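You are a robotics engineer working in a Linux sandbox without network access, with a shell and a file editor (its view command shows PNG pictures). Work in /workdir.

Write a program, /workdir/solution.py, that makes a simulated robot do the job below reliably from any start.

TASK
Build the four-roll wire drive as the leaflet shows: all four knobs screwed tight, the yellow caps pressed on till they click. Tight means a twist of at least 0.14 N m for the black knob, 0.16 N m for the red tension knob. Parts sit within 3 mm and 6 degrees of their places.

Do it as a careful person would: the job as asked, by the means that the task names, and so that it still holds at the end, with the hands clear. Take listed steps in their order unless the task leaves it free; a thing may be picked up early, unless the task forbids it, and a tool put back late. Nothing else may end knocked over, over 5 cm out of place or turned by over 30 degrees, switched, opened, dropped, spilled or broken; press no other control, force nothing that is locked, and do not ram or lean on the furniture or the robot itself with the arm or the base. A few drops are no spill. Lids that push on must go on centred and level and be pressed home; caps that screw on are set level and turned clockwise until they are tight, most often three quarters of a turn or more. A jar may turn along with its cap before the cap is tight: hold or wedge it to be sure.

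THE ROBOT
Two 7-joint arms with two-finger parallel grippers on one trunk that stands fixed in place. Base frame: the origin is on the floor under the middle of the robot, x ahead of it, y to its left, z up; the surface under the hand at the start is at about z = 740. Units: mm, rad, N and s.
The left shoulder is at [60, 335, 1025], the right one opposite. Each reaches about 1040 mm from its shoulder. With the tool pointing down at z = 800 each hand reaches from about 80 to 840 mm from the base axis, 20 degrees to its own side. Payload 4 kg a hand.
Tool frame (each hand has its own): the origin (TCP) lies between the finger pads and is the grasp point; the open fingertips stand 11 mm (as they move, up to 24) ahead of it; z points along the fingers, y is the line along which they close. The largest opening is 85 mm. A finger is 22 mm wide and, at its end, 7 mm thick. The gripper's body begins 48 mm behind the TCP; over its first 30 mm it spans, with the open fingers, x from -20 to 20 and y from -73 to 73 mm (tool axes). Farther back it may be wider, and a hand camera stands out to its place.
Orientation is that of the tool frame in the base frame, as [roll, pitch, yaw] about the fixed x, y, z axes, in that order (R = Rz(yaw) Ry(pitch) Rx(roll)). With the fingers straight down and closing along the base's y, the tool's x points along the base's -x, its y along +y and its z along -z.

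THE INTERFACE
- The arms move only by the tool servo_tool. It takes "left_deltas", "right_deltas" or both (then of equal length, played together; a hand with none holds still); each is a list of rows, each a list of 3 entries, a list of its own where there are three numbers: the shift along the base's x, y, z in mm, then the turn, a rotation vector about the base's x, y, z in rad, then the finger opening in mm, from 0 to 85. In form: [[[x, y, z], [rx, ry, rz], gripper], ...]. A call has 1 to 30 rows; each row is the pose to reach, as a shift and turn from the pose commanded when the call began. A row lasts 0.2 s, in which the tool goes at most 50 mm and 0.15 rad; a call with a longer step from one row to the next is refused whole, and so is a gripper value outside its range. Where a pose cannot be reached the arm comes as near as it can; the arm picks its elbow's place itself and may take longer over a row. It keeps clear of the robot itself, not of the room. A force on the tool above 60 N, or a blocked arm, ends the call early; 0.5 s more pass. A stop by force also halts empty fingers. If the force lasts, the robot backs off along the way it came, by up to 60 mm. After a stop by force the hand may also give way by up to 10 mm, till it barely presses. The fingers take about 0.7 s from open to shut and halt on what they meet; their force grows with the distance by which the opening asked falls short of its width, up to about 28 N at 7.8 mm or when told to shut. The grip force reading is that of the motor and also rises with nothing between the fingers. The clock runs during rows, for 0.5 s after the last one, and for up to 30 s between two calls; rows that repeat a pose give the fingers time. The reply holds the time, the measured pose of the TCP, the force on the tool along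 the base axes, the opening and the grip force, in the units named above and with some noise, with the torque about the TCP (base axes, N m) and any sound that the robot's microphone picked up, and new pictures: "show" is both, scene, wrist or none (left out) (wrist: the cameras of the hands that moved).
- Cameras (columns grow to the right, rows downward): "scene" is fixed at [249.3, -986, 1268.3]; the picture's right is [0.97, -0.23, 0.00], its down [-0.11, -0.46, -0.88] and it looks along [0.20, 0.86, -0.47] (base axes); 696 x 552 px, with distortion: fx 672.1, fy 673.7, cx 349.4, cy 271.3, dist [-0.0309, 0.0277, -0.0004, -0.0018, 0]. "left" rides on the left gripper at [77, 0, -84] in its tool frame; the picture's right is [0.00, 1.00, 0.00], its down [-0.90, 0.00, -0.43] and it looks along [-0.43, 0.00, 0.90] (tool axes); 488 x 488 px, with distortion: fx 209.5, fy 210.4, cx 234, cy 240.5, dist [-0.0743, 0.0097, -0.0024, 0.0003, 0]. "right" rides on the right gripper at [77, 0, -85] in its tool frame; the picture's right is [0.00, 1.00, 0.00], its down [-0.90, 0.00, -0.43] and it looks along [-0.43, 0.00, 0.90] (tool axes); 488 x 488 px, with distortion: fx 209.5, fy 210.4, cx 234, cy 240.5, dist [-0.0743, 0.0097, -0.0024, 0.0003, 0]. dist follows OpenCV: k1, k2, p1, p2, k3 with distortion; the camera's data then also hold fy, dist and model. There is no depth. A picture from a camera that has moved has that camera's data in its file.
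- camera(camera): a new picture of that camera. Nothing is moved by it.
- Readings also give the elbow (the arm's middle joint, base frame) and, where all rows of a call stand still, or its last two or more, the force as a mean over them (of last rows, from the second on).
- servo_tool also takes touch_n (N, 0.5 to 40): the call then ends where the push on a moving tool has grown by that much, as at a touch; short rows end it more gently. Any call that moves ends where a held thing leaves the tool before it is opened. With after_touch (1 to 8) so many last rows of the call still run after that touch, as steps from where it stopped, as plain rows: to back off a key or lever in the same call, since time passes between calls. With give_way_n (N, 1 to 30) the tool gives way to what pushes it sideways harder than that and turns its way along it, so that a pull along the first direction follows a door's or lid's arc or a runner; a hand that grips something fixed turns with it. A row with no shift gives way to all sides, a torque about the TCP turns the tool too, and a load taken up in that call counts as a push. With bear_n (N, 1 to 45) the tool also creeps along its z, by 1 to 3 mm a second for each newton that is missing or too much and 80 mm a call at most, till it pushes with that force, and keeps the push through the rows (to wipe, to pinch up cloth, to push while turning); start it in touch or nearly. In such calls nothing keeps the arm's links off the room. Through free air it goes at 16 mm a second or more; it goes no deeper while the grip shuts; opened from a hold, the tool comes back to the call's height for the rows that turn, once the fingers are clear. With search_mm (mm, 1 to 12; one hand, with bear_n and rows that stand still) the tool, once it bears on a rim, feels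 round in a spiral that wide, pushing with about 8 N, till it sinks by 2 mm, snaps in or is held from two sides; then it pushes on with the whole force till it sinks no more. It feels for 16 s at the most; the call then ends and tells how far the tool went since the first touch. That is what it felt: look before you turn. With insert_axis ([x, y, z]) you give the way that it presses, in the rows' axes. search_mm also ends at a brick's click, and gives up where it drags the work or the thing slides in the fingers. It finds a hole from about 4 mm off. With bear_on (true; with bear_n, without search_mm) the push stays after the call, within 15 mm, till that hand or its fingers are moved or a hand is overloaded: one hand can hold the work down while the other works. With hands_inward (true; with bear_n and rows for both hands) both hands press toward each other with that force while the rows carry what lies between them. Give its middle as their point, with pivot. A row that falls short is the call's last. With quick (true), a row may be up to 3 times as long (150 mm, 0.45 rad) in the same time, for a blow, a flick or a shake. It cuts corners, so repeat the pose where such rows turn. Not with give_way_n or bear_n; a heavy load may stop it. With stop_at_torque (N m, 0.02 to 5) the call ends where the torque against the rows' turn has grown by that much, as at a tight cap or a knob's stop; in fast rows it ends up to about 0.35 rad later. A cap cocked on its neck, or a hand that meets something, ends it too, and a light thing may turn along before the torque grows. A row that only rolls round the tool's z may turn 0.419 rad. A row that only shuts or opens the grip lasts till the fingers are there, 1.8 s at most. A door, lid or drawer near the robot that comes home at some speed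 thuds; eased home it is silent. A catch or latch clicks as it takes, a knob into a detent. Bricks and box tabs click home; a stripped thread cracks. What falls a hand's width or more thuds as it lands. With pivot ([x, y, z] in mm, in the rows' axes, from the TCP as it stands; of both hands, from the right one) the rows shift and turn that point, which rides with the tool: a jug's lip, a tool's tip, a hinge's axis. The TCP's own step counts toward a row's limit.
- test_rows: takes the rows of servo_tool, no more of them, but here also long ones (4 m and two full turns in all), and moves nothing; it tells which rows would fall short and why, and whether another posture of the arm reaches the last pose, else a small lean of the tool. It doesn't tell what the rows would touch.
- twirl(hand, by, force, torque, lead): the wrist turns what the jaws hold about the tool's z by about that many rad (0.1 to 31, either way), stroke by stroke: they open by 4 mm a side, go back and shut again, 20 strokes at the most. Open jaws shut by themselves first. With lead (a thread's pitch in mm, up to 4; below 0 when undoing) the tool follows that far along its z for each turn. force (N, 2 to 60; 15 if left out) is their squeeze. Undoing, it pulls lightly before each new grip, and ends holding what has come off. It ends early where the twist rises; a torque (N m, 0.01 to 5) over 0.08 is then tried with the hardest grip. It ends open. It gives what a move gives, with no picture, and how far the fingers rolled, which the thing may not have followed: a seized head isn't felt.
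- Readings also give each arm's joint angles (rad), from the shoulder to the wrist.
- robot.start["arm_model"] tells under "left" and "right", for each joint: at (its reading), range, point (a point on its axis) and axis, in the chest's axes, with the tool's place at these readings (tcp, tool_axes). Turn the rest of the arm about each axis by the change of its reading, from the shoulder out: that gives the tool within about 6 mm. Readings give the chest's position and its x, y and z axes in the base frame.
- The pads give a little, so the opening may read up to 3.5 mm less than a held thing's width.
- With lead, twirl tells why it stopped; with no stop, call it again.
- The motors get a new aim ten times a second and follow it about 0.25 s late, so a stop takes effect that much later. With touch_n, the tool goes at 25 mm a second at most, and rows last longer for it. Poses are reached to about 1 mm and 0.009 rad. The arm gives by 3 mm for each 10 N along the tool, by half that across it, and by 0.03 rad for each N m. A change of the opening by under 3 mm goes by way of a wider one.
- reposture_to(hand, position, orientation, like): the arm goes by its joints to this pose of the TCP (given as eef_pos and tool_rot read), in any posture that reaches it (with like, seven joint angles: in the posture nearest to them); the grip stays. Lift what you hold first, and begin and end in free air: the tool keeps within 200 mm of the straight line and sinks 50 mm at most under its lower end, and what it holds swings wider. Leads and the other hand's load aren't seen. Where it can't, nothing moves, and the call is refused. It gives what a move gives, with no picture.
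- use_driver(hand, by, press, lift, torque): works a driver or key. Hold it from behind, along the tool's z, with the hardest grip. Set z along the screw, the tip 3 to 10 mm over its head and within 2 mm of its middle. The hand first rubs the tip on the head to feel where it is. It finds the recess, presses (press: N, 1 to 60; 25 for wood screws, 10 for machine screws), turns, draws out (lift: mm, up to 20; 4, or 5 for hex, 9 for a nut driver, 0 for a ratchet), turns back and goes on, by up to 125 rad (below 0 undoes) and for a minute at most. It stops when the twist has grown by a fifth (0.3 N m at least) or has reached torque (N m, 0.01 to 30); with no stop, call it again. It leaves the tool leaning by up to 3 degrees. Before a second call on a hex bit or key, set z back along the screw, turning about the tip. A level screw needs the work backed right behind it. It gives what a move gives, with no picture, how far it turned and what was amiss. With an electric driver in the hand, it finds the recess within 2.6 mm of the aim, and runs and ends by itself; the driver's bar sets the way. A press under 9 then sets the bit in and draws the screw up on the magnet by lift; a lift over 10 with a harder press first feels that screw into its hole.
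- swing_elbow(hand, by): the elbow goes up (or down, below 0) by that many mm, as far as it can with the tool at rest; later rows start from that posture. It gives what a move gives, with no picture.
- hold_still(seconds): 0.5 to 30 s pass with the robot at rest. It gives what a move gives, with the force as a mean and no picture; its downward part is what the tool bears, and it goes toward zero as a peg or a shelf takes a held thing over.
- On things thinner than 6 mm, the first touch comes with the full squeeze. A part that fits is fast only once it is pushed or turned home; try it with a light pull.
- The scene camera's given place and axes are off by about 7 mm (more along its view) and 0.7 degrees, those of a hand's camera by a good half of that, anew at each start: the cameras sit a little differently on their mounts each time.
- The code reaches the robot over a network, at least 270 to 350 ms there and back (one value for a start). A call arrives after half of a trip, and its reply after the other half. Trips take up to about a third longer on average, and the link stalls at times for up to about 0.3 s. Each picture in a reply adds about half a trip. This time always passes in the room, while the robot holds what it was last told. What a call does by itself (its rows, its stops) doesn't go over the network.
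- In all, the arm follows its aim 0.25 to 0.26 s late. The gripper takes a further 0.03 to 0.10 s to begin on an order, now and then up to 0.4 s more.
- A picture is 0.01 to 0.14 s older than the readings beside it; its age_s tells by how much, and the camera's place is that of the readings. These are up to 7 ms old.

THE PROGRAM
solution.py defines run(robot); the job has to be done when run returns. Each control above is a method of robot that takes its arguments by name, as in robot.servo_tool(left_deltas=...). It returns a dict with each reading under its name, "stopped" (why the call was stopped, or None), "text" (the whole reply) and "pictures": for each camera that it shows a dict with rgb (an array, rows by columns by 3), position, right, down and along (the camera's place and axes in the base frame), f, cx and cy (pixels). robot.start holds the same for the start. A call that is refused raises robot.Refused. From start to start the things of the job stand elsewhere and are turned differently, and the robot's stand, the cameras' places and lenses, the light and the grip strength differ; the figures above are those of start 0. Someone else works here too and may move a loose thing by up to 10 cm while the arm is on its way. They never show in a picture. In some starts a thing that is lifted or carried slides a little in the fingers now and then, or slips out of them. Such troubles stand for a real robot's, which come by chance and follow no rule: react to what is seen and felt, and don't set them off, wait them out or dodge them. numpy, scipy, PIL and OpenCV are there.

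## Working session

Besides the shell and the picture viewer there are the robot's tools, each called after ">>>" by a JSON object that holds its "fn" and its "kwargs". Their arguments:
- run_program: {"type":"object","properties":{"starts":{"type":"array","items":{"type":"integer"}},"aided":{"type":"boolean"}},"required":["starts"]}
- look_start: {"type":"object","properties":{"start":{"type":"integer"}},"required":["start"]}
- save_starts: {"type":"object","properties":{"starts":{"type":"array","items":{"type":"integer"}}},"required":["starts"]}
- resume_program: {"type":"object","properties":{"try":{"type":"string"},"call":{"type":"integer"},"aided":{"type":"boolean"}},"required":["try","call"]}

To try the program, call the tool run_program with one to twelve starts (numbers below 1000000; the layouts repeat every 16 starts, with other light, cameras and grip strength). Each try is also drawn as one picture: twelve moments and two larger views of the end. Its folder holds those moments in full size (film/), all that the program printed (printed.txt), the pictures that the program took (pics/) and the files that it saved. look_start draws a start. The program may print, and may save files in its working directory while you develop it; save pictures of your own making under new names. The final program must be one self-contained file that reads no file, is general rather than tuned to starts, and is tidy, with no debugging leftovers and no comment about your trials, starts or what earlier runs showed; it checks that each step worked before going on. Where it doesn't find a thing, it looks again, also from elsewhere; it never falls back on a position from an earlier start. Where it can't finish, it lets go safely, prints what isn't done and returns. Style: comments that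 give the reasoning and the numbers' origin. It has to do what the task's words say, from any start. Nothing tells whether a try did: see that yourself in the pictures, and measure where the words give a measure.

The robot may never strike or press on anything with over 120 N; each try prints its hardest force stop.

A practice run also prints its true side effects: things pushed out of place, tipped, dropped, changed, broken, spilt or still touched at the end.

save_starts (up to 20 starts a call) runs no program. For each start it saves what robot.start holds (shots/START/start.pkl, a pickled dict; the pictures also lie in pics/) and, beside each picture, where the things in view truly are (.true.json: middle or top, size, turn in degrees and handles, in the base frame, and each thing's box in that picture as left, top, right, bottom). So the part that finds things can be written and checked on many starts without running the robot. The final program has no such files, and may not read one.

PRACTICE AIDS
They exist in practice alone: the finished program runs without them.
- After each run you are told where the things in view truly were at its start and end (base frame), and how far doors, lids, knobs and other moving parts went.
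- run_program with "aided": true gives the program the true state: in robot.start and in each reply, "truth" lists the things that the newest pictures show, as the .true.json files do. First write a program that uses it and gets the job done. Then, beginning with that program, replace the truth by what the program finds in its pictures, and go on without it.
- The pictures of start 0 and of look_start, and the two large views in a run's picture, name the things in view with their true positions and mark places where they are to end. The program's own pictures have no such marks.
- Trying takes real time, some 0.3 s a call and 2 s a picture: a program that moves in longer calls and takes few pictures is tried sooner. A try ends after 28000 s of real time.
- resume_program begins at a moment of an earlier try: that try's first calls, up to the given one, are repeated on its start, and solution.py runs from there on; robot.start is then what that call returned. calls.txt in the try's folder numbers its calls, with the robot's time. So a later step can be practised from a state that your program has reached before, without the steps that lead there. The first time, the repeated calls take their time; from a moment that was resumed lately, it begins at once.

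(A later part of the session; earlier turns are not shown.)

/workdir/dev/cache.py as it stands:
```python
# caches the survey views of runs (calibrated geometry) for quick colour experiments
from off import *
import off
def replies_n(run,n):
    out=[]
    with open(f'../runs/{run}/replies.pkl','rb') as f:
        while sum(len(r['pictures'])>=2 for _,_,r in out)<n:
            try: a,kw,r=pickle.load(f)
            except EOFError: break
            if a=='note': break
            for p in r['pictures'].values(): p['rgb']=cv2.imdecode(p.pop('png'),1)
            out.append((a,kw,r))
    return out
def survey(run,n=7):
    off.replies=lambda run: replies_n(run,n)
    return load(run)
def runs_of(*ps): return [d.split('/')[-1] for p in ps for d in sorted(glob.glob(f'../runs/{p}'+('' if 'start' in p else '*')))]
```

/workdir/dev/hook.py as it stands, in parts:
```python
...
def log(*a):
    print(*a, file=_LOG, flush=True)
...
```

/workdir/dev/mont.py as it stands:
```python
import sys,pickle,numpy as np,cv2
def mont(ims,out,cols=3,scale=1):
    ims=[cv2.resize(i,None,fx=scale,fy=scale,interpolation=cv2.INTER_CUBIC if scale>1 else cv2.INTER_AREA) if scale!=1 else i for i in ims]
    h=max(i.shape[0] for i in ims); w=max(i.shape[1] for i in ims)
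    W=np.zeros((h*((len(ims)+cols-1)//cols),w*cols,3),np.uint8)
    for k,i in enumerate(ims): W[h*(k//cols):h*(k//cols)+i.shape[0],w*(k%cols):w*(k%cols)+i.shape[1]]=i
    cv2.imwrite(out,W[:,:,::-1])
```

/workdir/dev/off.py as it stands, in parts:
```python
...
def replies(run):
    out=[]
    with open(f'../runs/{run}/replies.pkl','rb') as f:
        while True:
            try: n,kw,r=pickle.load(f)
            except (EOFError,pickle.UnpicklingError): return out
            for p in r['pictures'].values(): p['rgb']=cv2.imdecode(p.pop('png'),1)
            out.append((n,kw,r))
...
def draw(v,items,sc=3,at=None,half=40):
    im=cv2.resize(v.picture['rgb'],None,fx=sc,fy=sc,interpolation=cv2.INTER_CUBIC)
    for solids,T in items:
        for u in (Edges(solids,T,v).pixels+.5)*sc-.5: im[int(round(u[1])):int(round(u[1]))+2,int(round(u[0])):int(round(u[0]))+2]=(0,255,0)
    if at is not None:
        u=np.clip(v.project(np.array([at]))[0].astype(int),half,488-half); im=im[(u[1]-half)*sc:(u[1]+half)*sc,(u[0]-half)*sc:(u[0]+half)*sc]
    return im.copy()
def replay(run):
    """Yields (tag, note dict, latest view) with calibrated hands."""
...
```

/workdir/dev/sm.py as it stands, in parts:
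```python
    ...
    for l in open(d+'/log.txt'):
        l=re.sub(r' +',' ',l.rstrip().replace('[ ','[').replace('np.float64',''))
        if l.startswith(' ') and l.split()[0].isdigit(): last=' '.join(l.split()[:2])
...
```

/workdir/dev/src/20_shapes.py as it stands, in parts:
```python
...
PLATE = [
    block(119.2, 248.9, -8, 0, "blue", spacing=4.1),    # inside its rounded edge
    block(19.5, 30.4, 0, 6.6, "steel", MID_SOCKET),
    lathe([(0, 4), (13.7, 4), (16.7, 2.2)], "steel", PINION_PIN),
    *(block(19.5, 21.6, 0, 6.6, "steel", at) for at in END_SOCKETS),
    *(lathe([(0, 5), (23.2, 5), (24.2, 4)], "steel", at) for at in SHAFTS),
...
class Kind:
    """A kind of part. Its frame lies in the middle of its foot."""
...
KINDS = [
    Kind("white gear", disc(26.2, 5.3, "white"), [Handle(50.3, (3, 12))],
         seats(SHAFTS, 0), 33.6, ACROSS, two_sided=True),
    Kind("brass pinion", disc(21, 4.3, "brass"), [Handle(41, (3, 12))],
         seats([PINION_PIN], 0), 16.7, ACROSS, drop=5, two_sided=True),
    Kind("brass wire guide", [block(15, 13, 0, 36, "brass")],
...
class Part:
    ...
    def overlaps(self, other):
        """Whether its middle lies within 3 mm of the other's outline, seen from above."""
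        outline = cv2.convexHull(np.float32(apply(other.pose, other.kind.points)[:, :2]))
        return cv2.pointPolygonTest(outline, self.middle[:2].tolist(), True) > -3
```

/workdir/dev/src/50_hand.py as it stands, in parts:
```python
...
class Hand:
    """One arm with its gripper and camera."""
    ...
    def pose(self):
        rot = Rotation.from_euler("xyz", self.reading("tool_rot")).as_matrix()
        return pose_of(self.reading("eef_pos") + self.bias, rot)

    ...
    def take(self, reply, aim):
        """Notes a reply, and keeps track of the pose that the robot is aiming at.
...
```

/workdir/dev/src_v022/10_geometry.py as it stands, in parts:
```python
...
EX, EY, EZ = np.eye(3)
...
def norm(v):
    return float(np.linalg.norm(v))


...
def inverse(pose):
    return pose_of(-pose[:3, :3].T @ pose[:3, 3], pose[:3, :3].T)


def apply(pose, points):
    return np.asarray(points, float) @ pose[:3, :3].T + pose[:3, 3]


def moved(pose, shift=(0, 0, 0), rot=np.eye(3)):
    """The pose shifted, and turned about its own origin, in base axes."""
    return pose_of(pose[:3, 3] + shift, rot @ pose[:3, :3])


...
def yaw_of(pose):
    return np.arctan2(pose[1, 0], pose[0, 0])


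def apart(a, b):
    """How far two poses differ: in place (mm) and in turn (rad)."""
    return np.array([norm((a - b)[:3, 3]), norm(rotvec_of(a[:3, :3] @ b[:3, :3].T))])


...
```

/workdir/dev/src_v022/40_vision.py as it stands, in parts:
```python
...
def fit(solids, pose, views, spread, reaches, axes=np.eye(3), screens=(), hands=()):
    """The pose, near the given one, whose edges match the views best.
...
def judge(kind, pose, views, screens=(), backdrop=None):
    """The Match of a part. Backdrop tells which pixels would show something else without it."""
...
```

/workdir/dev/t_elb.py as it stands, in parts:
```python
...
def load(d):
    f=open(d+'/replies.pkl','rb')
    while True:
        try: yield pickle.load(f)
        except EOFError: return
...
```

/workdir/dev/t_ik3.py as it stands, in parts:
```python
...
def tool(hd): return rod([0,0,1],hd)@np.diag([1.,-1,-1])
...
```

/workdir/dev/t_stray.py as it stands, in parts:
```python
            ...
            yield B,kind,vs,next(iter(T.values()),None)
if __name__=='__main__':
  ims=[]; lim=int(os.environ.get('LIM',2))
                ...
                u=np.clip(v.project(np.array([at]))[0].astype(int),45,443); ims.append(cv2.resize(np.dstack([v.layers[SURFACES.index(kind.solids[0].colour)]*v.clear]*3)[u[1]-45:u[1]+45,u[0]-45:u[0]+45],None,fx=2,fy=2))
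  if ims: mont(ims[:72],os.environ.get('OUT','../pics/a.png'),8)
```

```bash
cd /workdir/dev; cat > t_x.py <<'E'
from off import *
ims=[]
def crop(run,call,hand,at,half=60,sc=3):
    R=[r for r in replies(run) if r[0]!='note']
    robot=types.SimpleNamespace(start=R[0][2]); h=Hand(robot,hand); h.take(R[call][2],h.aim)
    return draw(h.view,[],sc,np.array(at,float),half)
if __name__=='__main__':
    for a in eval(sys.argv[1]): ims.append(crop(*a))
    mont(ims,'../pics/a.png',4)
E
grep -n "show" ../runs/023_start2105/log.txt | awk '{print $2,$4}' | tr '\n' ' ' | cut -c1-400; echo; grep -n "show" ../runs/023_start2103/log.txt | awk '{print $2,$4}' | tr '\n' ' ' | cut -c400-900
```

```text
1 L 1 R 2 L 2 R 3 L 3 R 4 L 4 R 5 L 5 R 6 L 6 R 7 L 7 R 12 L 13 L 14 L 14 R 15 L 15 R 16 L 16 R 17 L 17 R 18 L 18 R 19 L 19 R 20 L 20 R 23 L 32 L 39 L 40 L 40 R 41 L 41 R 42 L 42 R 43 L 43 R 44 L 44 R 45 L 45 R 46 L 46 R 50 R 59 R 64 R 65 L 65 R 66 L 66 R 67 L 67 R 68 L 68 R 69 L 69 R 70 L 70 R 71 L 71 R 74 L 83 L 84 L 86 L 87 L 87 R 88 L 88 R 89 L 89 R 90 L 90 R 91 L 91 R 92 L 92 R 93 L 93 R 96 L

L 78 R 79 L 79 R 80 L 80 R 83 L 83 R 86 R 89 R 90 L 90 R 93 L 96 L 97 L 100 L 103 L 104 L 109 L 110 L 113 L 113 R 114 L 114 R 115 L 115 R 116 L 116 R 117 L 117 R 118 L 118 R 119 L 119 R 120 L 120 R 121 L 121 R 122 L 122 R 124 L 124 R 125 L 125 R 126 L 126 R 127 L 127 R 128 L 128 R 129 L 129 R 130 L 130 R 131 L 131 R 132 L 132 R 133 L 133 R 134 L 134 R 135 L 137 L 137 R 138 L 138 R 139 L 139 R 140 L 140 R 141 L 141 R 142 L 142 R 143 L 143 R 144 L 146 L 146 R 147 L 147 R 150 L 150 R 151 L 151 R 152
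```

View /workdir/runs/023_start2103/film.png

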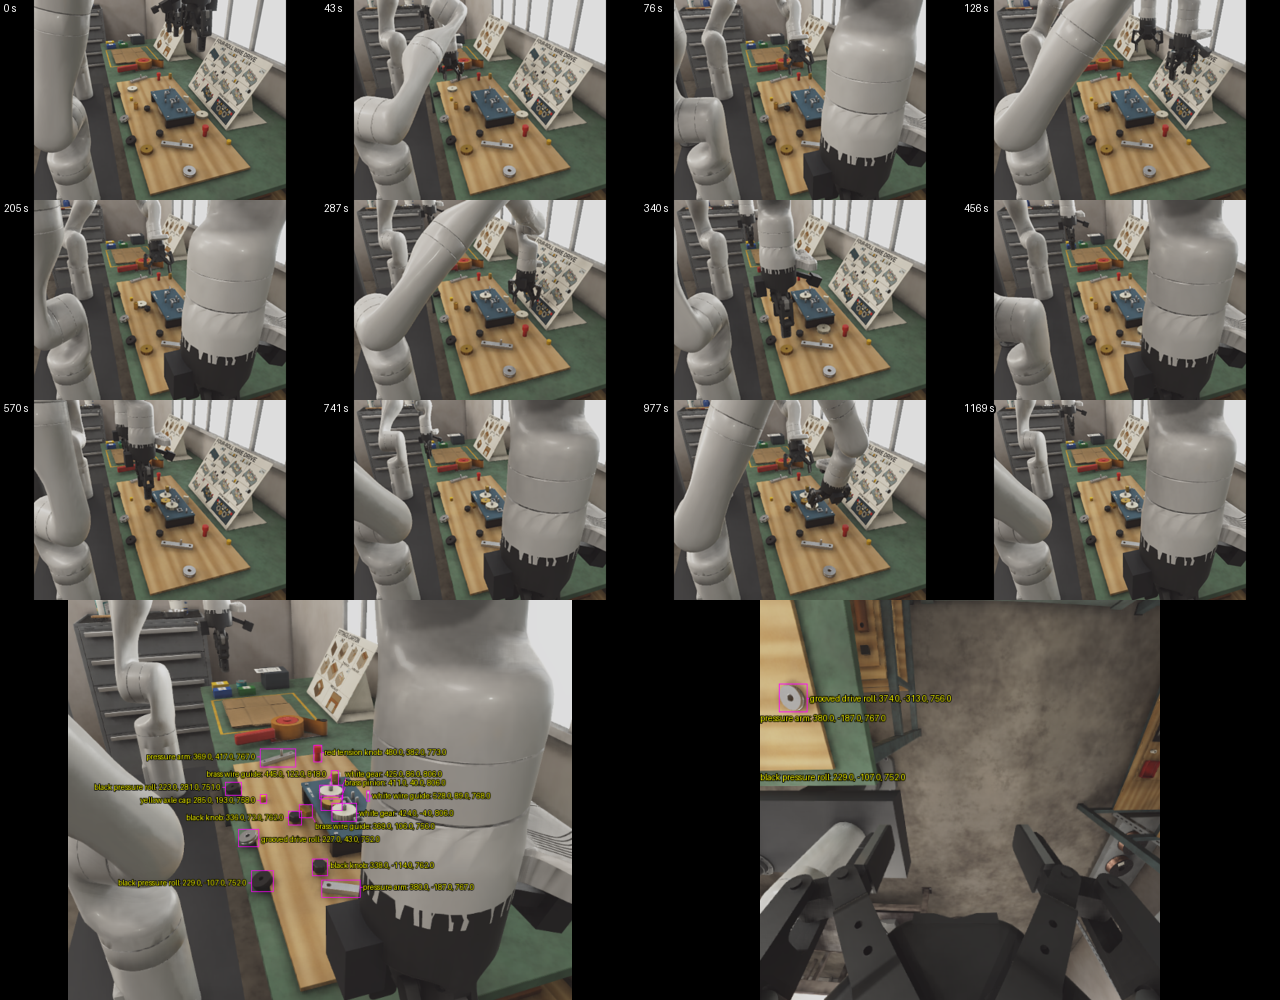

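```bash
cd /workdir/dev; python3 t_x.py "[('023_start2103',113,'left',(369,106,760)),('023_start2103',113,'right',(369,106,760)),('023_start2103',115,'left',(369,106,760)),('023_start2103',122,'left',(369,106,760)),('023_start2105',23,'left',(524,36,850)),('023_start2105',32,'left',(524,26,806)),('023_start2105',40,'left',(524,26,806)),('023_start2105',41,'left',(524,26,806)),('023_start2105',14,'left',(540,137,760)),('023_start2105',15,'left',(540,137,760)),('023_start2105',19,'left',(540,137,760)),('023_start2105',20,'left',(540,137,760))]"; python3 - <<'E'
import pickle,glob
with open('/workdir/runs/023_start2102/replies.pkl','rb') as f:
    seen=set()
    while True:
        try: n,kw,r=pickle.load(f)
        except EOFError: break
        for t in r.get('truth') or []:
            if 'housing' in t['name']:
                k=str({a:b for a,b in t.items() if a not in('box','boxes')})
                if k not in seen: seen.add(k); print(r['clock'],k[:300])
E
```

```text
(no output)
```

View /workdir/pics/a.png

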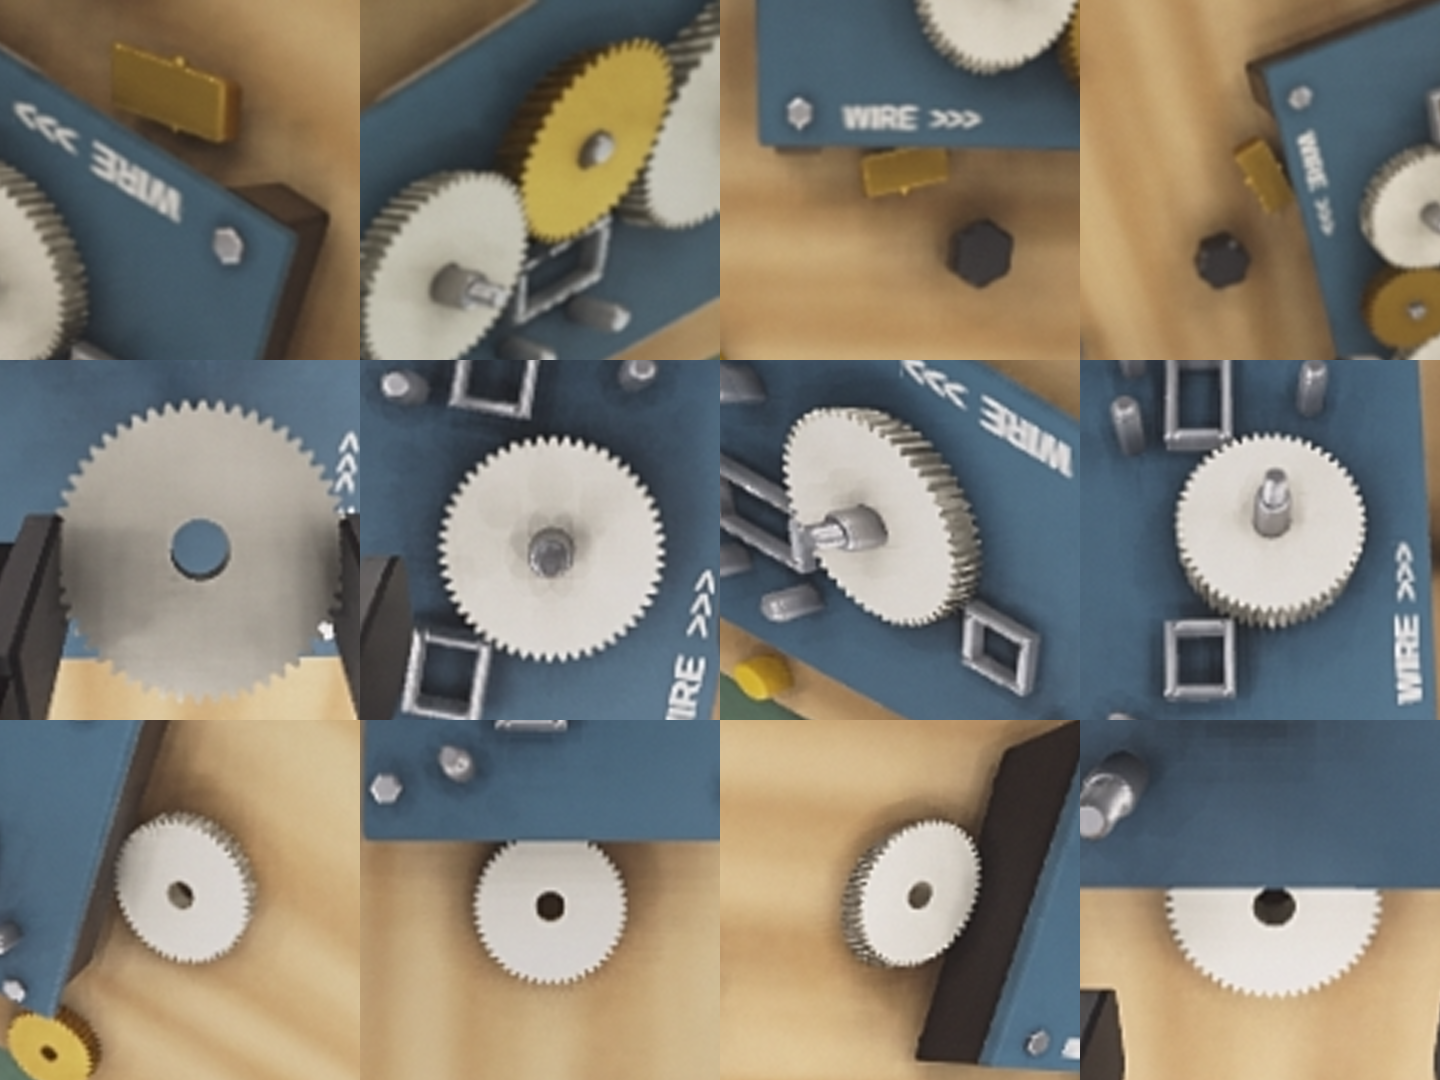

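```bash
cd /workdir/runs; awk '$1>=84 && $1<=92 && $1+0>0 || /^held|^left/ && NR>120 && NR<175' 023_start2106/log.txt | cut -c1-420 | tail -16; echo; awk '$1>=102 && $1<=107 && $1+0>0' 023_start2104/log.txt | cut -c1-300; grep -n "^plan" 023_start2104/log.txt | sed -n 9,14p; echo; awk '$1>=64 && $1<=69 && $1+0>0' 023_start2103/log.txt | cut -c1-300; echo; grep -h SLID 0{10,14,15,16,22}*/log.txt | sed 's/  */ /g' | cut -c1-150
```

```text
held [0.18 0.03 0.01 0.64] [-0.86  1.32  0.01  0.76]  TRUE guide d=[-0.1  0.6 -0.8] tilt 0 yaw 120.0
held [ 1.41  0.04 -0.02  0.63] [ 0.17  2.08 -0.01  0.73]  TRUE guide d=[-0.1  0.6 -2. ] tilt 0 yaw 90.0
  84 357.8s/598 R 2  [445.6, -43.3, 852.1] F [0.5, 0.7, -0.6] Tz 0.0 g 13.0 34.8 j [-0.4, 1.7, 0.3, 0.9, 0.7]  
  85 359.8s/604 R 5 {'touch_n': 7} [444.8, -43.4, 846.0] F [0.2, 0.2, 0.5] Tz -0.02 g 13.0 34.9 j [-0.4, 1.7, 0.3, 0.9, 0.7] ["stopped in row 5 (right hand): the force on the tool changed by as much as was asked; the commanded pose now lies on the row's line, as far along as the tool got"] 
  86 361.4s/609 R 3 {'touch_n': 7} [444.9, -43.4, 846.0] F [-0.5, -0.1, 0.1] Tz 0.02 g 13.0 34.8 j [-0.4, 1.7, 0.3, 0.9, 0.7] ["stopped in row 3 (right hand): the force on the tool changed by as much as was asked; the commanded pose now lies on the row's line, as far along as the tool got"] 
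  87 378.8s/674 R 3 {'bear_n': 9, 'search_mm': 5} [445.4, -42.3, 845.6] F [-1.03, -0.41, 7.49] Tz 0.01 g 13.0 34.7 j [-0.4, 1.7, 0.3, 0.9, 0.7] ['the right tool went since the first touch: [0.5, 1.1, -0.1]'] 
left 3.6
  88 380.3s/680 R 3 {'touch_n': 7} [445.3, -42.3, 845.7] F [-0.1, -0.1, 0.9] Tz 0.0 g 13.0 34.4 j [-0.4, 1.7, 0.3, 0.9, 0.7] ["stopped in row 3 (right hand): the force on the tool changed by as much as was asked; the commanded pose now lies on the row's line, as far along as the tool got"] 
  89 397.8s/747 R 3 {'bear_n': 9, 'search_mm': 5} [444.1, -42.6, 845.4] F [-0.48, -1.2, 7.32] Tz 0.02 g 13.0 35.2 j [-0.4, 1.7, 0.3, 0.9, 0.7] ['the right tool went since the first touch: [-1.1, -0.4, -0.1]'] 
left 3.4
  90 399.4s/752 R 3 {'touch_n': 7} [443.7, -43.1, 845.6] F [0.5, 0.8, -0.6] Tz -0.01 g 13.0 34.9 j [-0.4, 1.7, 0.3, 0.8, 0.7] ["stopped in row 3 (right hand): the force on the tool changed by as much as was asked; the commanded pose now lies on the row's line, as far along as the tool got"] 
  91 416.8s/811 R 3 {'bear_n': 9, 'search_mm': 5} [440.5, -41.7, 845.4] F [0.31, -0.33, 7.52] Tz 0.0 g 13.0 34.2 j [-0.4, 1.7, 0.3, 0.9, 0.6] ['the right tool went since the first touch: [-3.3, 1.5, -0.1]'] 
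left 3.4
  92 420.2s/818 R 13 {'show': 'wrist'} [504.1, -179.0, 809.3] F [0.2, 0.8, -0.3] Tz 0.03 g 13.0 35.0 j [-0.5, 1.7, 0.5, 0.8, 1.4]  
held [-0.09  0.04 -0.03  0.76] [-0.88  1.29 -0.03  0.8 ]  TRUE guide d=[ 0.6 -0.1 -3.7] tilt 1 yaw 120.0

  102 390.2s/616 L 7 {'touch_n': 12} [387.1, -297.8, 809.6] F [0.2, 0.5, 0.0] Tz 0.01 g 31.7 0.1 j [-0.4, 1.4, -0.0, 0.3, 0.7]  
  103 391.5s/619 L 1  [387.1, -297.9, 809.7] F [0.18, -0.03, 0.2] Tz -0.01 g 18.9 40.3 j [-0.4, 1.4, -0.0, 0.3, 0.7]  
  104 398.0s/636 L 28 {'show': 'wrist'} [397.3, -369.4, 851.3] F [-1.0, 3.0, 8.7] Tz 0.0 g 18.9 38.9 j [-0.3, 0.9, 0.8, 0.9, 2.0]  
  105 399.4s/643 L 2 {'show': 'wrist'} [397.7, -370.3, 851.2] F [-1.4, 4.2, 16.3] Tz 0.01 g 18.9 39.5 j [-0.3, 0.9, 0.8, 0.9, 2.0]  
  106 405.8s/658 L 27 {'show': 'wrist'} [385.9, -296.6, 815.3] F [-0.4, -0.4, -0.4] Tz 0.0 g 18.9 39.3 j [-0.4, 1.4, -0.0, 0.3, 0.7]  
  107 407.2s/662 L 2 {'show': 'wrist'} [386.0, -297.3, 828.9] F [-0.2, -0.6, -0.9] Tz -0.02 g 18.9 39.8 j [-0.4, 1.4, -0.0, 0.4, 0.7]  
134:plan right 38 True part [ 554.9 -309.2  767.6] 0.0 to [ 445. -160.  850.] [502.54   0.05  -0.     0.75   1.69] [442.29   0.42  -0.     0.74   1.15]
147:plan right 68 True part [400.9 204.6 766.6] 0.0 to [ 465. -102.  827.] [638.68   1.    -0.     1.06   0.85] [479.28   0.52  -0.     0.76  -2.09]
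161:plan right 54 True part [ 404.2 -434.8  766.6] 0.0 to [ 465. -219.  827.] [364.46  -0.29  -0.     0.41  -1.39] [435.25   0.27  -0.     0.68  -1.84]
189:plan left 265 False part [ 387.7 -302.3  785.7] 2.68 to [ 397. -370.  824.] [558.24  -0.96  -0.83   0.43  -1.33] [659.86  -1.26   0.49   0.8   -2.12]
221:plan left 262 False part [ 387.3 -330.6  771.3] 2.67 to [ 399. -371.  823.] [585.87  -0.98  -0.72   0.46  -1.17] [662.06  -1.25   0.48   0.8   -2.13]
233:plan left 94 False part [ 397.  -370.6  805.6] 1.57 to [519.  64. 785.] [651.29  -1.28   0.51   0.8   -2.06] [599.9   -0.06  -0.9    1.44  -2.52]

  64 371.9s/613 L 20 {'show': 'wrist'} [258.6, 602.6, 1001.1] F [-0.08, -0.19, 0.28] Tz -0.01 g 85.1 0.0 j [0.2, 1.9, -0.0, 1.1, 1.0]  
  64 371.9s/613 R 20 {'show': 'wrist'} [438.3, -109.7, 823.9] F [0.39, -0.2, 0.04] Tz -0.03 g 60.4 0.1 j [-0.7, 1.8, 0.6, 0.8, 0.5]  
  65 375.3s/618 R 7 {'touch_n': 12} [438.2, -109.9, 772.9] F [0.1, 0.8, -0.3] Tz -0.01 g 60.4 0.1 j [-0.6, 1.9, 0.7, 0.7, 0.4]  
  66 377.0s/623 R 1  [438.3, -109.7, 773.1] F [-0.12, -0.23, 0.26] Tz -0.02 g 50.3 36.6 j [-0.6, 1.9, 0.7, 0.7, 0.4]  
  67 379.9s/631 R 10 {'show': 'wrist'} [428.1, -17.2, 871.8] F [0.29, -15.48, 15.45] Tz 0.07 g 49.0 33.1 j [-0.8, 1.6, 0.6, 1.0, 0.4]  
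  68 381.3s/637 R 2 {'show': 'wrist'} [423.1, -1.8, 862.0] F [-0.3, -0.1, -1.1] Tz -0.03 g 49.0 33.5 j [-0.7, 1.6, 0.6, 1.0, 0.4]  
  69 384.4s/642 R 10 {'show': 'wrist'} [436.9, -108.4, 793.6] F [-0.9, -0.1, -0.4] Tz -0.01 g 49.0 34.0 j [-0.7, 1.9, 0.7, 0.7, 0.4]  

held [1.26 0.14 0.02 0.45] [-0.64 2.88 0.03 0.66] SLID TRUE knob d=[0.2 1.4 0.8] tilt 2 yaw 165.0
held [-0.03 -0.16 0. 0.55] [ 0.95 -1.63 0.01 0.64] SLID TRUE gear d=[ 0.4 -1.9 -1.6] tilt 0 yaw 69.0
held [-0.97 -0.07 -0. 0.53] [ 0.05 -1.93 -0.04 0.63] SLID TRUE knob d=[ 0.6 -0.7 -2. ] tilt 0 yaw 44.0
held [-0.67 -0.07 -0. 0.45] [ 1.16 -3.29 -0.01 0.77] SLID TRUE knob d=[ 0.7 -0.3 -0.5] tilt 0 yaw -116.0
held [ 0.17 -0.09 0.01 0.47] [ 1.65 -1.88 0.02 0.56] SLID TRUE gear d=[-0.7 -0.3 -1.4] tilt 0 yaw 118.0
held [ 0.15 -0.07 0.01 0.51] [ 1.06 -1.22 0.03 0.59] SLID TRUE gear d=[-0.4 -1.4 -1.5] tilt 0 yaw 121.0
held [ 0.19 -0.22 -0. 0.53] [ 1.56 -1.97 0.03 0.62] SLID TRUE gear d=[-1.5 -1.8 -1.1] tilt 0 yaw 59.0
held [-0.7 -0.04 -0. 0.48] [ 0.02 -1.4 -0.05 0.57] SLID TRUE knob d=[ 0.5 0.6 -0.7] tilt 1 yaw 14.0
held [2.42 0.28 0.04 0.46] [0.61 3.45 0.01 0.59] SLID TRUE gear d=[ 0.8 0.6 -1.1] tilt 0 yaw 105.0
held [-0.44 0.09 0.02 0.55] [-1.78 2.47 -0.07 0.64] SLID TRUE roll d=[0.2 1.3 2.6] tilt 1 yaw -61.0
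held [ 0.07 -0.11 0.01 0.52] [ 1.11 -1.47 0.03 0.61] SLID TRUE gear d=[-0.1 -2.1 -1.1] tilt 0 yaw 126.0
held [ 0.15 -0.1 0. 0.53] [ 1.2 -1.44 0.02 0.62] SLID TRUE gear d=[ 0.7 -0.3 -1.5] tilt 0 yaw 180.0
held [1.3 0.15 0.02 0.56] [-0.39 2.53 0.01 0.73] SLID TRUE roll d=[ 0.9 0.7 -0.2] tilt 0 yaw -164.0
held [ 0.09 -0.06 -0. 0.58] [ 1.55 -2.71 0. 0.81] SLID TRUE knob d=[ 0.3 1.4 -2. ] tilt 1 yaw 4.0
held [-0.23 -0.08 -0. 0.61] [ 1.09 -2.21 -0.01 0.85] SLID TRUE knob d=[ 0.7 1.5 -1.9] tilt 0 yaw -36.0
held [0.51 0.08 0.03 0.51] [-1.16 2.1 0.03 0.77] SLID TRUE guide d=[1.2 0.3 1.7] tilt 89 yaw 120.0
held [-0.28 0.09 -0. 0.58] [-1.77 1.94 -0.02 0.7 ] SLID TRUE roll d=[-0.5 -1.5 1.7] tilt 2 yaw 105.0
held [ 0.02 -0.13 -0. 0.48] [ 1.16 -1.55 0.01 0.61] SLID TRUE gear d=[-0.2 -1.7 -2. ] tilt 0 yaw 88.0
held [ 1.36 0.08 -0. 0.52] [-0.71 3.01 0.04 0.83] SLID TRUE guide d=[ 0.2 -4.1 1.2] tilt 1 yaw -89.0
held [-0.14 0.09 0.01 0.58] [-1.64 2.13 0. 0.7 ] SLID TRUE roll d=[ 1.7 -2.2 1.3] tilt 1 yaw -110.0
held [-0.23 0.12 0.02 0.52] [-1.45 2.11 -0.02 0.6 ] SLID TRUE roll d=[-0.4 0. 1.6] tilt 1 yaw -150.0
held [-0.23 -0.07 0. 0.47] [ 1.15 -2.23 0. 0.8 ] SLID TRUE knob d=[ 0.8 -1.2 -1.4] tilt 0 yaw 148.0
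held [ 0.17 -0.05 0. 0.56] [ 1. -1.68 -0.01 0.71] SLID TRUE knob d=[ 1.7 -1.3 -1.7] tilt 1 yaw -60.0
held [ 0.09 -0.07 -0.01 0.61] [ 1.52 -1.75 0.04 0.74] SLID 
held [-0.31 0.06 -0.02 0.52] [-2.19 2.12 -0.05 0.61] SLID 
held [0.17 0.14 0. 0.74] [-1.28 2.1 0.01 0.89] SLID 
```

```bash
cd /workdir/runs; grep -c search_mm 0{10,14,15,16,22}*/log.txt | grep -v ':0'; grep -c PRESS 0{10,14,15,16,22}*/log.txt | grep -v ':0';  grep "rise inf" 0{14,15,16,22}*/log.txt | cut -c1-150; grep -h search_mm 023*/log.txt | sed 's/.*\] \[/[/' | cut -c1-260 | sed 's/[0-9.-]\+/N/g' | sort | uniq -c
```

```text
010_start22/log.txt:2
014_start1001/log.txt:1
014_start1004/log.txt:1
014_start1023/log.txt:1
015_start2002/log.txt:1
016_start2019/log.txt:5
016_start2020/log.txt:8
016_start2023/log.txt:2
022_start3002/log.txt:1
022_start3003/log.txt:2
022_start3009/log.txt:3
022_start3011/log.txt:1
010_start17/log.txt:1
010_start22/log.txt:1
014_start1000/log.txt:2
014_start1004/log.txt:1
014_start1028/log.txt:1
015_start2009/log.txt:1
016_start2016/log.txt:1
016_start2019/log.txt:6
016_start2020/log.txt:3
016_start2023/log.txt:3
016_start2027/log.txt:1
016_start2029/log.txt:2
016_start2031/log.txt:1
022_start3001/log.txt:1
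014_start1000/log.txt:placed rise inf 0.94 0.25 TRUE guide d=[-0.  -0.1  0.2] tilt 0 yaw -90.0
014_start1004/log.txt:placed rise inf 0.94 0.21 TRUE arm d=[-1.3 -0.1 -0.1] tilt 0 yaw 90.0
014_start1028/log.txt:placed rise inf 0.92 0.28 TRUE guide d=[-0.5  0.9  0.4] tilt 0 yaw 90.0
016_start2019/log.txt:placed rise inf 0.83 0.28 TRUE pinion d=[-1.7 -1.  -0.1] tilt 0 yaw 91.0
016_start2019/log.txt:placed rise inf 0.85 0.21 TRUE guide d=[-1.8 -2.  -0.1] tilt 0 yaw -91.0
016_start2019/log.txt:placed rise inf 0.88 0.13 TRUE arm d=[-2.2 -2.5 -0.1] tilt 0 yaw -90.0
016_start2019/log.txt:placed rise inf 0.86 0.20 TRUE roll d=[ -1.2  -1.  -13.9] tilt 0 yaw -75.0
016_start2020/log.txt:placed rise inf 0.94 0.15 TRUE gear d=[  0.7  -0.  -11.8] tilt 0 yaw 16.0
016_start2020/log.txt:placed rise inf 0.98 0.18 TRUE gear d=[  0.7  -0.  -11.8] tilt 0 yaw 16.0
016_start2020/log.txt:placed rise inf 0.95 0.24 TRUE gear d=[  0.7  -1.  -11.8] tilt 0 yaw 17.0
     11 ['the left tool went since the first touch: [N, N, N]', 'stopped in row N (left hand): it sank and bears again, or is held from two sides; the commanded pose is now the measured one'] 
     22 ['the left tool went since the first touch: [N, N, N]'] 
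     10 ['the right tool went since the first touch: [N, N, N]', 'stopped in row N (right hand): it sank and bears again, or is held from two sides; the commanded pose is now the measured one'] 
      3 ['the right tool went since the first touch: [N, N, N]'] 
```

```bash
cd /workdir/dev; cp -r src src_v023; cat > t_trk.py <<'E'
from off import *
from cache import runs_of
order=[(k,s) for k in KINDS for s in k.seats]
for run in runs_of(*sys.argv[1:]):
    hands,out=replay(run); P=out[0][1]['plate']; fitted={}; res={'held':[],'placed':[],'search':[]}
    for tag,n,v in out[1:]:
        if tag not in res: continue
        kind=KINDS[n['kind']]; extra=[]; vs=v[-1:]
        if tag=='placed':
            i=min((i for i,(k,s) in enumerate(order) if k is kind),key=lambda i:apart(P@order[i][1],n['pose'])[0]); fitted[i]=Part(kind,n['pose'])
        if tag=='held':
            extra=[Part(kind,vs[0].tool@inverse(n['grip']))]
            if norm((extra[0].pose-P)[:2,3])>115 or extra[0].pose[2,3]<800: continue
        if tag=='search': vs=v[-n['count']:][:4]
        sc=[(s,p.pose) for p in [*fitted.values(),*extra] for s in p.kind.solids if s.colour!='hole']
        Q=P
        for solids,reaches in ((PLATE[:1],(14,10,7)),(PLATE,(5,3,2,2))): Q=fit(solids,moved(Q,0*EZ),vs,(20,20,0,0,0,0.1),reaches,screens=sc)
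        seat=(extra[0].pose if extra else n.get('pose',P))[:3,3]
        d=apply(Q@inverse(P),seat)-seat
        m=judge(Kind('p',PLATE,[],[],0,()),Q,vs,sc)
        res[tag].append([*d[:2],np.degrees(yaw_of(Q)-yaw_of(P)),m.edges])
    print(run)
    for k,r in res.items():
        if r: r=np.array(r); print('  ',k,len(r),'mean',r.mean(0),'sd',r.std(0),'max',np.abs(r[:,:3]).max(0),'minE %.2f'%r[:,3].min())
        if len(r) and 'V' in os.environ: print(r.T)
E
export OMP_NUM_THREADS=1 OPENBLAS_NUM_THREADS=1; python3 t_trk.py 022_start300[0-4] 014_start18 > o1.txt 2>&1 & python3 t_trk.py 014_start1000 014_start1004 014_start1028 014_start1058 >o2.txt 2>&1;  V=1 python3 t_trk.py 023_start2106 023_start2105 >> o2.txt 2>&1; wait; cat o1.txt o2.txt | sed 's/  */ /g'
```

```text
022_start3000
 held 18 mean [ 0.07 -0.06 -0.02 0.63] sd [0.44 0.35 0.14 0.05] max [1.14 0.62 0.37] minE 0.53
 placed 18 mean [ 0.2 -0.11 -0.01 0.65] sd [0.31 0.31 0.1 0.06] max [0.73 0.52 0.22] minE 0.53
022_start3001
 held 18 mean [ 0.25 -0.33 0.01 0.66] sd [0.35 0.35 0.08 0.05] max [0.84 1.09 0.15] minE 0.57
 placed 18 mean [ 0.31 -0.22 -0.03 0.66] sd [0.29 0.29 0.08 0.07] max [0.82 0.98 0.15] minE 0.54
022_start3002
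 held 18 mean [-0.32 -0.02 -0.05 0.61] sd [0.54 0.42 0.13 0.08] max [1.08 0.79 0.32] minE 0.48
 placed 18 mean [-0.37 -0.07 -0.06 0.63] sd [0.42 0.33 0.11 0.1 ] max [1.06 0.73 0.27] minE 0.44
 search 1 mean [-0.24 0.17 -0.06 0.66] sd [0. 0. 0. 0.] max [0.24 0.17 0.06] minE 0.66
022_start3003
 held 18 mean [ 0.02 -0.82 -0.08 0.66] sd [0.48 3.33 0.14 0.08] max [ 1.3 14.48 0.42] minE 0.43
 placed 18 mean [ 0.04 -0.07 -0.07 0.66] sd [0.52 0.4 0.14 0.06] max [1.21 0.94 0.4 ] minE 0.57
 search 1 mean [-0.14 0.15 -0.04 0.58] sd [0. 0. 0. 0.] max [0.14 0.15 0.04] minE 0.58
022_start3004
 held 12 mean [ 0.09 -0.12 0.02 0.63] sd [0.25 0.33 0.12 0.07] max [0.63 0.74 0.25] minE 0.51
 placed 12 mean [ 0.16 -0.13 0.01 0.65] sd [0.31 0.42 0.08 0.07] max [0.6 0.96 0.15] minE 0.53
 search 12 mean [-0.11 0.15 -0. 0.57] sd [0.06 0.07 0.02 0.01] max [0.24 0.26 0.03] minE 0.55
014_start18
 held 1 mean [ 0.43 0.13 -0.02 0.69] sd [0. 0. 0. 0.] max [0.43 0.13 0.02] minE 0.69
 placed 1 mean [0.15 0.25 0.04 0.67] sd [0. 0. 0. 0.] max [0.15 0.25 0.04] minE 0.67
014_start1000
 held 18 mean [-0.24 -0.1 -0.04 0.61] sd [0.4 0.39 0.1 0.06] max [0.93 0.77 0.24] minE 0.49
 placed 18 mean [-0.1 -0.15 -0.05 0.62] sd [0.37 0.26 0.07 0.06] max [0.87 0.61 0.19] minE 0.50
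014_start1004
 held 18 mean [-0.44 0.28 0.34 0.64] sd [0.62 0.3 0.21 0.05] max [1.54 0.87 0.61] minE 0.52
 placed 18 mean [-0.41 0.12 0.3 0.66] sd [0.67 0.36 0.27 0.04] max [1.84 0.76 0.53] minE 0.59
014_start1028
 held 18 mean [ 0.01 0.07 -0.01 0.65] sd [0.27 0.32 0.06 0.08] max [0.47 0.55 0.12] minE 0.48
 placed 18 mean [ 0.22 -0.01 -0.01 0.65] sd [0.3 0.36 0.07 0.07] max [0.74 0.71 0.16] minE 0.53
014_start1058
 held 18 mean [-0.03 0.01 -0.03 0.58] sd [0.22 0.35 0.08 0.07] max [0.46 0.81 0.24] minE 0.44
 placed 18 mean [ 0.04 0.11 -0.02 0.59] sd [0.33 0.33 0.07 0.07] max [0.85 0.8 0.19] minE 0.45
023_start2106
 held 10 mean [-1.43 0.27 -0.61 0.68] sd [1.63 0.42 0.59 0.05] max [4.5 0.74 1.32] minE 0.59
[[-0.14 0.45 0.07 0.11 -0.63 -4.5 -3.09 -1.52 -3.43 -1.66]
 [ 0.37 0.49 0.54 0.74 0.24 0.6 0.26 -0.25 -0.71 0.44]
 [ 0.01 0.12 -0.05 -0.07 -0.14 -1.22 -1.08 -1.16 -1.16 -1.32]
 [ 0.75 0.66 0.69 0.71 0.69 0.7 0.76 0.62 0.65 0.59]]
 placed 9 mean [-1.69 0.28 -0.68 0.67] sd [1.69 0.5 0.54 0.05] max [4.65 0.79 1.28] minE 0.57
[[-0.48 0.03 0.08 0.11 -4.65 -3.17 -1.75 -3.67 -1.69]
 [ 0.17 0.68 0.64 0.72 0.76 0.4 -0.33 -0.79 0.3 ]
 [-0.02 -0.07 -0.09 -0.14 -1.25 -1.05 -1.15 -1.07 -1.28]
 [ 0.7 0.67 0.7 0.71 0.73 0.69 0.57 0.64 0.61]]
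 search 17 mean [-2.55 0.47 -1.02 0.61] sd [0.83 0.16 0.35 0.03] max [3.12 0.63 1.16] minE 0.59
[[-0.03 -0.6 -3.12 -2.74 -2.74 -2.94 -2.94 -2.88 -2.88 -2.68 -2.68 -2.81 -2.81 -2.88 -2.88 -2.89 -2.89]
 [-0.01 0.31 0.63 0.62 0.62 0.62 0.62 0.57 0.57 0.44 0.44 0.37 0.37 0.39 0.39 0.51 0.51]
 [ 0.03 -0.14 -1.14 -1.15 -1.15 -1.16 -1.16 -1.15 -1.15 -1.16 -1.16 -1.13 -1.13 -1.15 -1.15 -1.14 -1.14]
 [ 0.67 0.67 0.67 0.59 0.59 0.6 0.6 0.6 0.6 0.59 0.59 0.62 0.62 0.6 0.6 0.6 0.6 ]]
023_start2105
 held 9 mean [ 0.25 -6.84 0.02 0.5 ] sd [0.27 4.37 0.08 0.14] max [ 0.55 10.9 0.16] minE 0.28
[[ -0.02 -0.11 0.48 0.42 0.32 0.53 -0.18 0.55 0.27]
 [ -0.55 -9.9 -0.29 -10.9 -10.76 -10.83 -5.22 -2.69 -10.37]
 [ -0.01 0.06 -0.11 -0.1 0.01 -0.01 0.16 0.11 0.04]
 [ 0.58 0.63 0.28 0.61 0.61 0.55 0.33 0.33 0.57]]
 placed 5 mean [ 0.15 -7. 0.03 0.51] sd [0.34 4.84 0.09 0.17] max [ 0.5 11.31 0.16] minE 0.29
[[ 0.13 0.37 0.21 0.5 -0.47]
 [-10.48 -1.94 -11. -11.31 -0.29]
 [ -0.03 -0.09 0.13 0. 0.16]
 [ 0.67 0.32 0.62 0.64 0.29]]
 search 7 mean [ 0.35 -9.1 0.1 0.66] sd [0.15 3.62 0.03 0.01] max [ 0.56 11.02 0.13] minE 0.65
[[ 0.07 0.3 0.27 0.33 0.46 0.56 0.44]
 [ -0.26 -10.31 -10.24 -10.44 -10.54 -10.87 -11.02]
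 [ 0.02 0.13 0.11 0.12 0.1 0.12 0.12]
 [ 0.68 0.67 0.67 0.65 0.68 0.66 0.65]]
```

```bash
cd /workdir/runs; python3 - <<'E'
import glob,re,numpy as np
np.set_printoptions(linewidth=200,suppress=True)
A=[]
for f in sorted(glob.glob('01[45]*/log.txt')+glob.glob('022*/log.txt')):
    for l in open(f):
        if l.startswith('final'):
            a=eval(l[6:].replace('np.float64','').replace('np.float32',''),{'inf':np.inf}); 
            if f[:3]!='015': A.append(a)
A=np.array(A); print(A.shape); print(np.abs(A[...,0]).max(0)); print(A[...,1].min(0)); print(A[...,2].min(0))
E
grep -h -B4 PRESS 0{10,14,22}*/log.txt | grep "PRESS\|placed" | cut -c1-110
```

```text
(21, 18, 3)
[inf inf 0.5 0.9 2.2 0.5 1.9 2.3 1.  1.  inf inf 0.9 1.1 0.4 0.6 0.8 1.9]
[0.54 0.56 0.68 0.61 0.57 0.67 0.53 0.52 0.75 0.77 0.61 0.61 0.81 0.78 0.88 0.83 0.93 0.89]
[0.37 0.38 0.54 0.57 0.36 0.35 0.46 0.49 0.48 0.41 0.33 0.33 0.49 0.37 0.52 0.39 0.65 0.58]
placed rise inf 0.93 0.31 TRUE guide d=[0.8 0.4 0.1] tilt 0 yaw 90.0
PRESS -0.4
placed rise inf 0.90 0.17 
PRESS -0.3
placed rise inf 0.94 0.25 TRUE guide d=[-0.  -0.1  0.2] tilt 0 yaw -90.0
PRESS 0.2
placed rise 3.0 0.89 0.67 TRUE roll d=[-0.4  0.9  0.2] tilt 0 yaw 99.0
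PRESS 0.1
placed rise inf 0.94 0.21 TRUE arm d=[-1.3 -0.1 -0.1] tilt 0 yaw 90.0
PRESS 0.3
placed rise inf 0.92 0.28 TRUE guide d=[-0.5  0.9  0.4] tilt 0 yaw 90.0
PRESS 0.2
placed rise 3.0 0.95 0.37 
PRESS -0.3
```

```bash
cd /workdir/dev; cat t_drop.py; cat t_mc.py; cat mkbench.py
```

```text
from t_mc import *
DR=pickle.load(open('drops.pkl','rb'))
def dcase(seed):
    seed,bi,n,pose,v=DR[seed]; run,d,loose=BS[bi]
    B=Bench.__new__(Bench); B.__dict__.update(d); B.screens=[(PLATE_BODY,B.plate)]
    order=[(k,s) for k in KINDS for s in k.seats]; kind,seat=order[n]
    B.fitted=[Part(k,B.plate@s) for k,s in order[:n]]
    B.loose=[Part(KINDS[k],p) for k,p in loose if k>KINDS.index(kind)]
    part=Part(kind,B.plate@pose); B.loose.append(part)
    return B,part,B.plate@seat
def where(B,part):
    loc=apply(B.to_plate,part.middle); t=np.degrees(tilt_of(part.pose)); off=min(t%90,90-t%90)
    w='plate' if B.is_stray(part) else 'floor' if not B.open[cells(loc)] and B.fixed[cells(loc)]==-60 else 'board' if B.ground[cells(loc)]==-50 else 'bench'
    return w,'level' if off<8 else 'tilted'
if __name__=='__main__':
  cnt=collections.Counter()
  if len(sys.argv)==1:
    for s in range(len(DR)):
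        B,p,seat=dcase(s); w=where(B,p); cnt[w]+=1
        if w[1]=='tilted' and w[0]!='plate' and not p.kind.twist: print(s,p.kind.name,apply(B.to_plate,p.middle).round(),round(np.degrees(tilt_of(p.pose))))
  else:
    seeds=range(int(sys.argv[1]),int(sys.argv[2])) if len(sys.argv)==3 else map(int,sys.argv[1].split(','))
    for seed in seeds:
        B,part,seat=dcase(seed); w=where(B,part); loc=apply(B.to_plate,part.middle).round(); ax=part.pose[:3,2].round(1); mid=part.middle.round()
        if w[0]=='floor' or os.environ.get('W','') not in w[0]: continue
        t0=time.time(); o=outcome(B,part,seat); tag=o[-1] if isinstance(o[-1],str) else len(o); cnt[w[0],tag]+=1
        if isinstance(tag,str): print(seed,part.kind.name,w,loc,mid,ax,o,round(time.time()-t0),flush=True)
  print(cnt)
from off import *
import collections
R=replies('022_start3004')[:1]; robot=types.SimpleNamespace(start=R[0][2]); hands=[Hand(robot,n) for n in ('left','right')]
for h in hands: h.aim=pose_of(np.multiply(PARKED,(1,h.side,1)),tool_axes(0))
BS=pickle.load(open('benches.pkl','rb'))
def case(seed):
    rng=np.random.default_rng(seed)
    run,d,loose=BS[rng.integers(len(BS))]
    B=Bench.__new__(Bench); B.__dict__.update(d); B.screens=[(PLATE_BODY,B.plate)]
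    order=[(k,s) for k in KINDS for s in k.seats]; n=rng.integers(len(order)); kind,seat=order[n]
    B.fitted=[Part(k,B.plate@s) for k,s in order[:n]]
    B.loose=[Part(KINDS[k],p) for k,p in loose if k>KINDS.index(kind)]
    H=B.heights(B.loose+B.fitted)
    def place(rot,xy):
        p=pose_of(np.r_[xy,0]-rot@kind.middle,rot); level=B.ground[cells(np.array(xy))]
        if level>-1: return None
        p=grounded(kind,p,level); q=apply(p,kind.points)
        return p if (q[:,2]-H[cells(q)]).min()>-0.5 else None
    while True:
        ri=rng.choice(4,p=[.25,.3,.3,.15])
        if kind.period>4 and ri>=2: ri=1
        yaw=rng.uniform(0,6.283); rot=turn(EZ*yaw)@RESTS[ri]
        xy=rng.uniform((-130,-220),(130,220)); p=place(rot,xy)
        if p is not None: break
    rolls=ri in(1,2) and not kind.period
    way=np.cross(rot[:,2],EZ)[:2] if rolls else unit(rng.normal(size=2))
    for s in np.arange(1,rng.exponential(120 if rolls and not kind.twist else 25),1.0):
        q=place(rot,xy+way*s)
        if q is None:
            if B.ground[cells(xy+way*s)]<-55 and apply(p,kind.points)[:,2].min()>-55: continue
            break
        if not B.open[cells(xy+way*s)]: break
        p=q
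    part=Part(kind,B.plate@p); B.loose.append(part)
    return B,part,B.plate@seat,ri
def outcome(B,part,seat):
    """Follows plans as if each worked."""
    res=[]
    for _ in range(5):
        P=Planner(B,part); m=P.plan(part,seat,hands,[])
        if not m:
            try: P.sweep(part,hands[int(part.pose[1,3]<0)]); return res+['SWEEP']
            except Setback: return res+['NONE']
        res.append(round(m.cost))
        if m.direct: return res
        part.pose=grounded(part.kind,m.target,B.plate[2,3]-50)
    return res+['LOOP']
if __name__=='__main__':
    cnt=collections.Counter()
    seeds=range(int(sys.argv[1]),int(sys.argv[2])) if len(sys.argv)==3 else map(int,sys.argv[1].split(','))
    for seed in seeds:
        B,part,seat,ri=case(seed); loc=apply(B.to_plate,part.middle).round(); w=part.middle.round(); ax=part.pose[:3,2].round(1)
        t0=time.time(); o=outcome(B,part,seat); tag=o[-1] if isinstance(o[-1],str) else len(o); cnt[tag]+=1
        if isinstance(tag,str): print(seed,part.kind.name,ri,loc,w,ax,o,round(time.time()-t0),flush=True)
    print(cnt)
from off import *
out=[]
for d in sorted(glob.glob('../runs/022*')):
    run=d.split('/')[-1]
    hands,notes=replay(run)
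    b=notes[0]; B=Bench(b[1]['plate'],b[2])
    out.append((run,{k:v for k,v in B.__dict__.items() if k!='screens'},b[1]['loose']))
pickle.dump(out,open('benches.pkl','wb'))
```

```bash
cd /workdir/runs; grep -l "^final.*inf" 0*/log.txt; python3 - <<'E'
import glob,re,numpy as np
np.set_printoptions(linewidth=200,suppress=True)
A=[]
for f in sorted(glob.glob('022*/log.txt')):
    for l in open(f):
        if l.startswith('final'):
            a=eval(l[6:].replace('np.float64','').replace('np.float32',''),{'inf':np.inf}); A.append(a)
A=np.array(A); print(A.shape); print(np.abs(A[...,0]).max(0)); print(A[...,1].min(0)); print(A[...,2].min(0))
E
cd ../dev; cat > t_dis.py <<'E'
import pickle,glob,numpy as np
# did fitted guides ever get dislodged?
for d in sorted(glob.glob('../runs/01[56]*')+glob.glob('../runs/023*')):
    seen=set(); P=None
    with open(d+'/replies.pkl','rb') as f:
        i=0
        while True:
            try: n,kw,r=pickle.load(f)
            except Exception: break
            if n=='note':
                if kw=='bench': P=r['plate'][:3,3]
                if kw=='placed': k=r['kind']
                continue
            i+=1
            if P is None: k=0; continue
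            for t in r.get('truth') or []:
                if 'wire guide' in t['name'] and k>=4:
                    c=np.array(t['centre'])-P
                    if t['tilt']>3 or abs(abs(t['yaw'])-90)>4 or abs(c[2]-18)>1.5:
                        if t['name'] not in seen: seen.add(t['name']); print(d,i,k,t['name'],c.round(),t['tilt'],t['yaw'])
E
python3 t_dis.py
```

```text
010_start17/log.txt
010_start19/log.txt
010_start21/log.txt
010_start22/log.txt
010_start29/log.txt
010_start30/log.txt
010_start48/log.txt
014_start1004/log.txt
014_start1022/log.txt
015_start2012/log.txt
016_start2023/log.txt
023_start2100/log.txt
023_start2101/log.txt
(11, 18, 3)
[0.6 0.6 0.4 0.5 1.2 0.3 0.6 0.5 0.8 1.  0.5 0.7 0.3 0.5 0.3 0.6 0.5 0.5]
[0.55 0.56 0.68 0.61 0.57 0.67 0.53 0.52 0.75 0.77 0.61 0.62 0.81 0.79 0.88 0.83 0.93 0.89]
[0.56 0.56 0.64 0.67 0.61 0.63 0.63 0.63 0.49 0.48 0.53 0.4  0.69 0.65 0.64 0.6  0.83 0.71]
../runs/015_start2012 86 4 white wire guide [10. -0. 18.] 180 -90.0
../runs/016_start2020 147 4 white wire guide [10. -5. 21.] 20 90.0
../runs/016_start2020 151 4 brass wire guide [10. 83. 18.] 4 -90.0
../runs/016_start2031 90 4 brass wire guide [ 10. -82.  18.] 180 -90.0
../runs/023_start2101 122 5 brass wire guide [11. 73. 16.] 54 -90.0
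../runs/023_start2101 235 6 white wire guide [17. -0. 18.] 31 90.0
```

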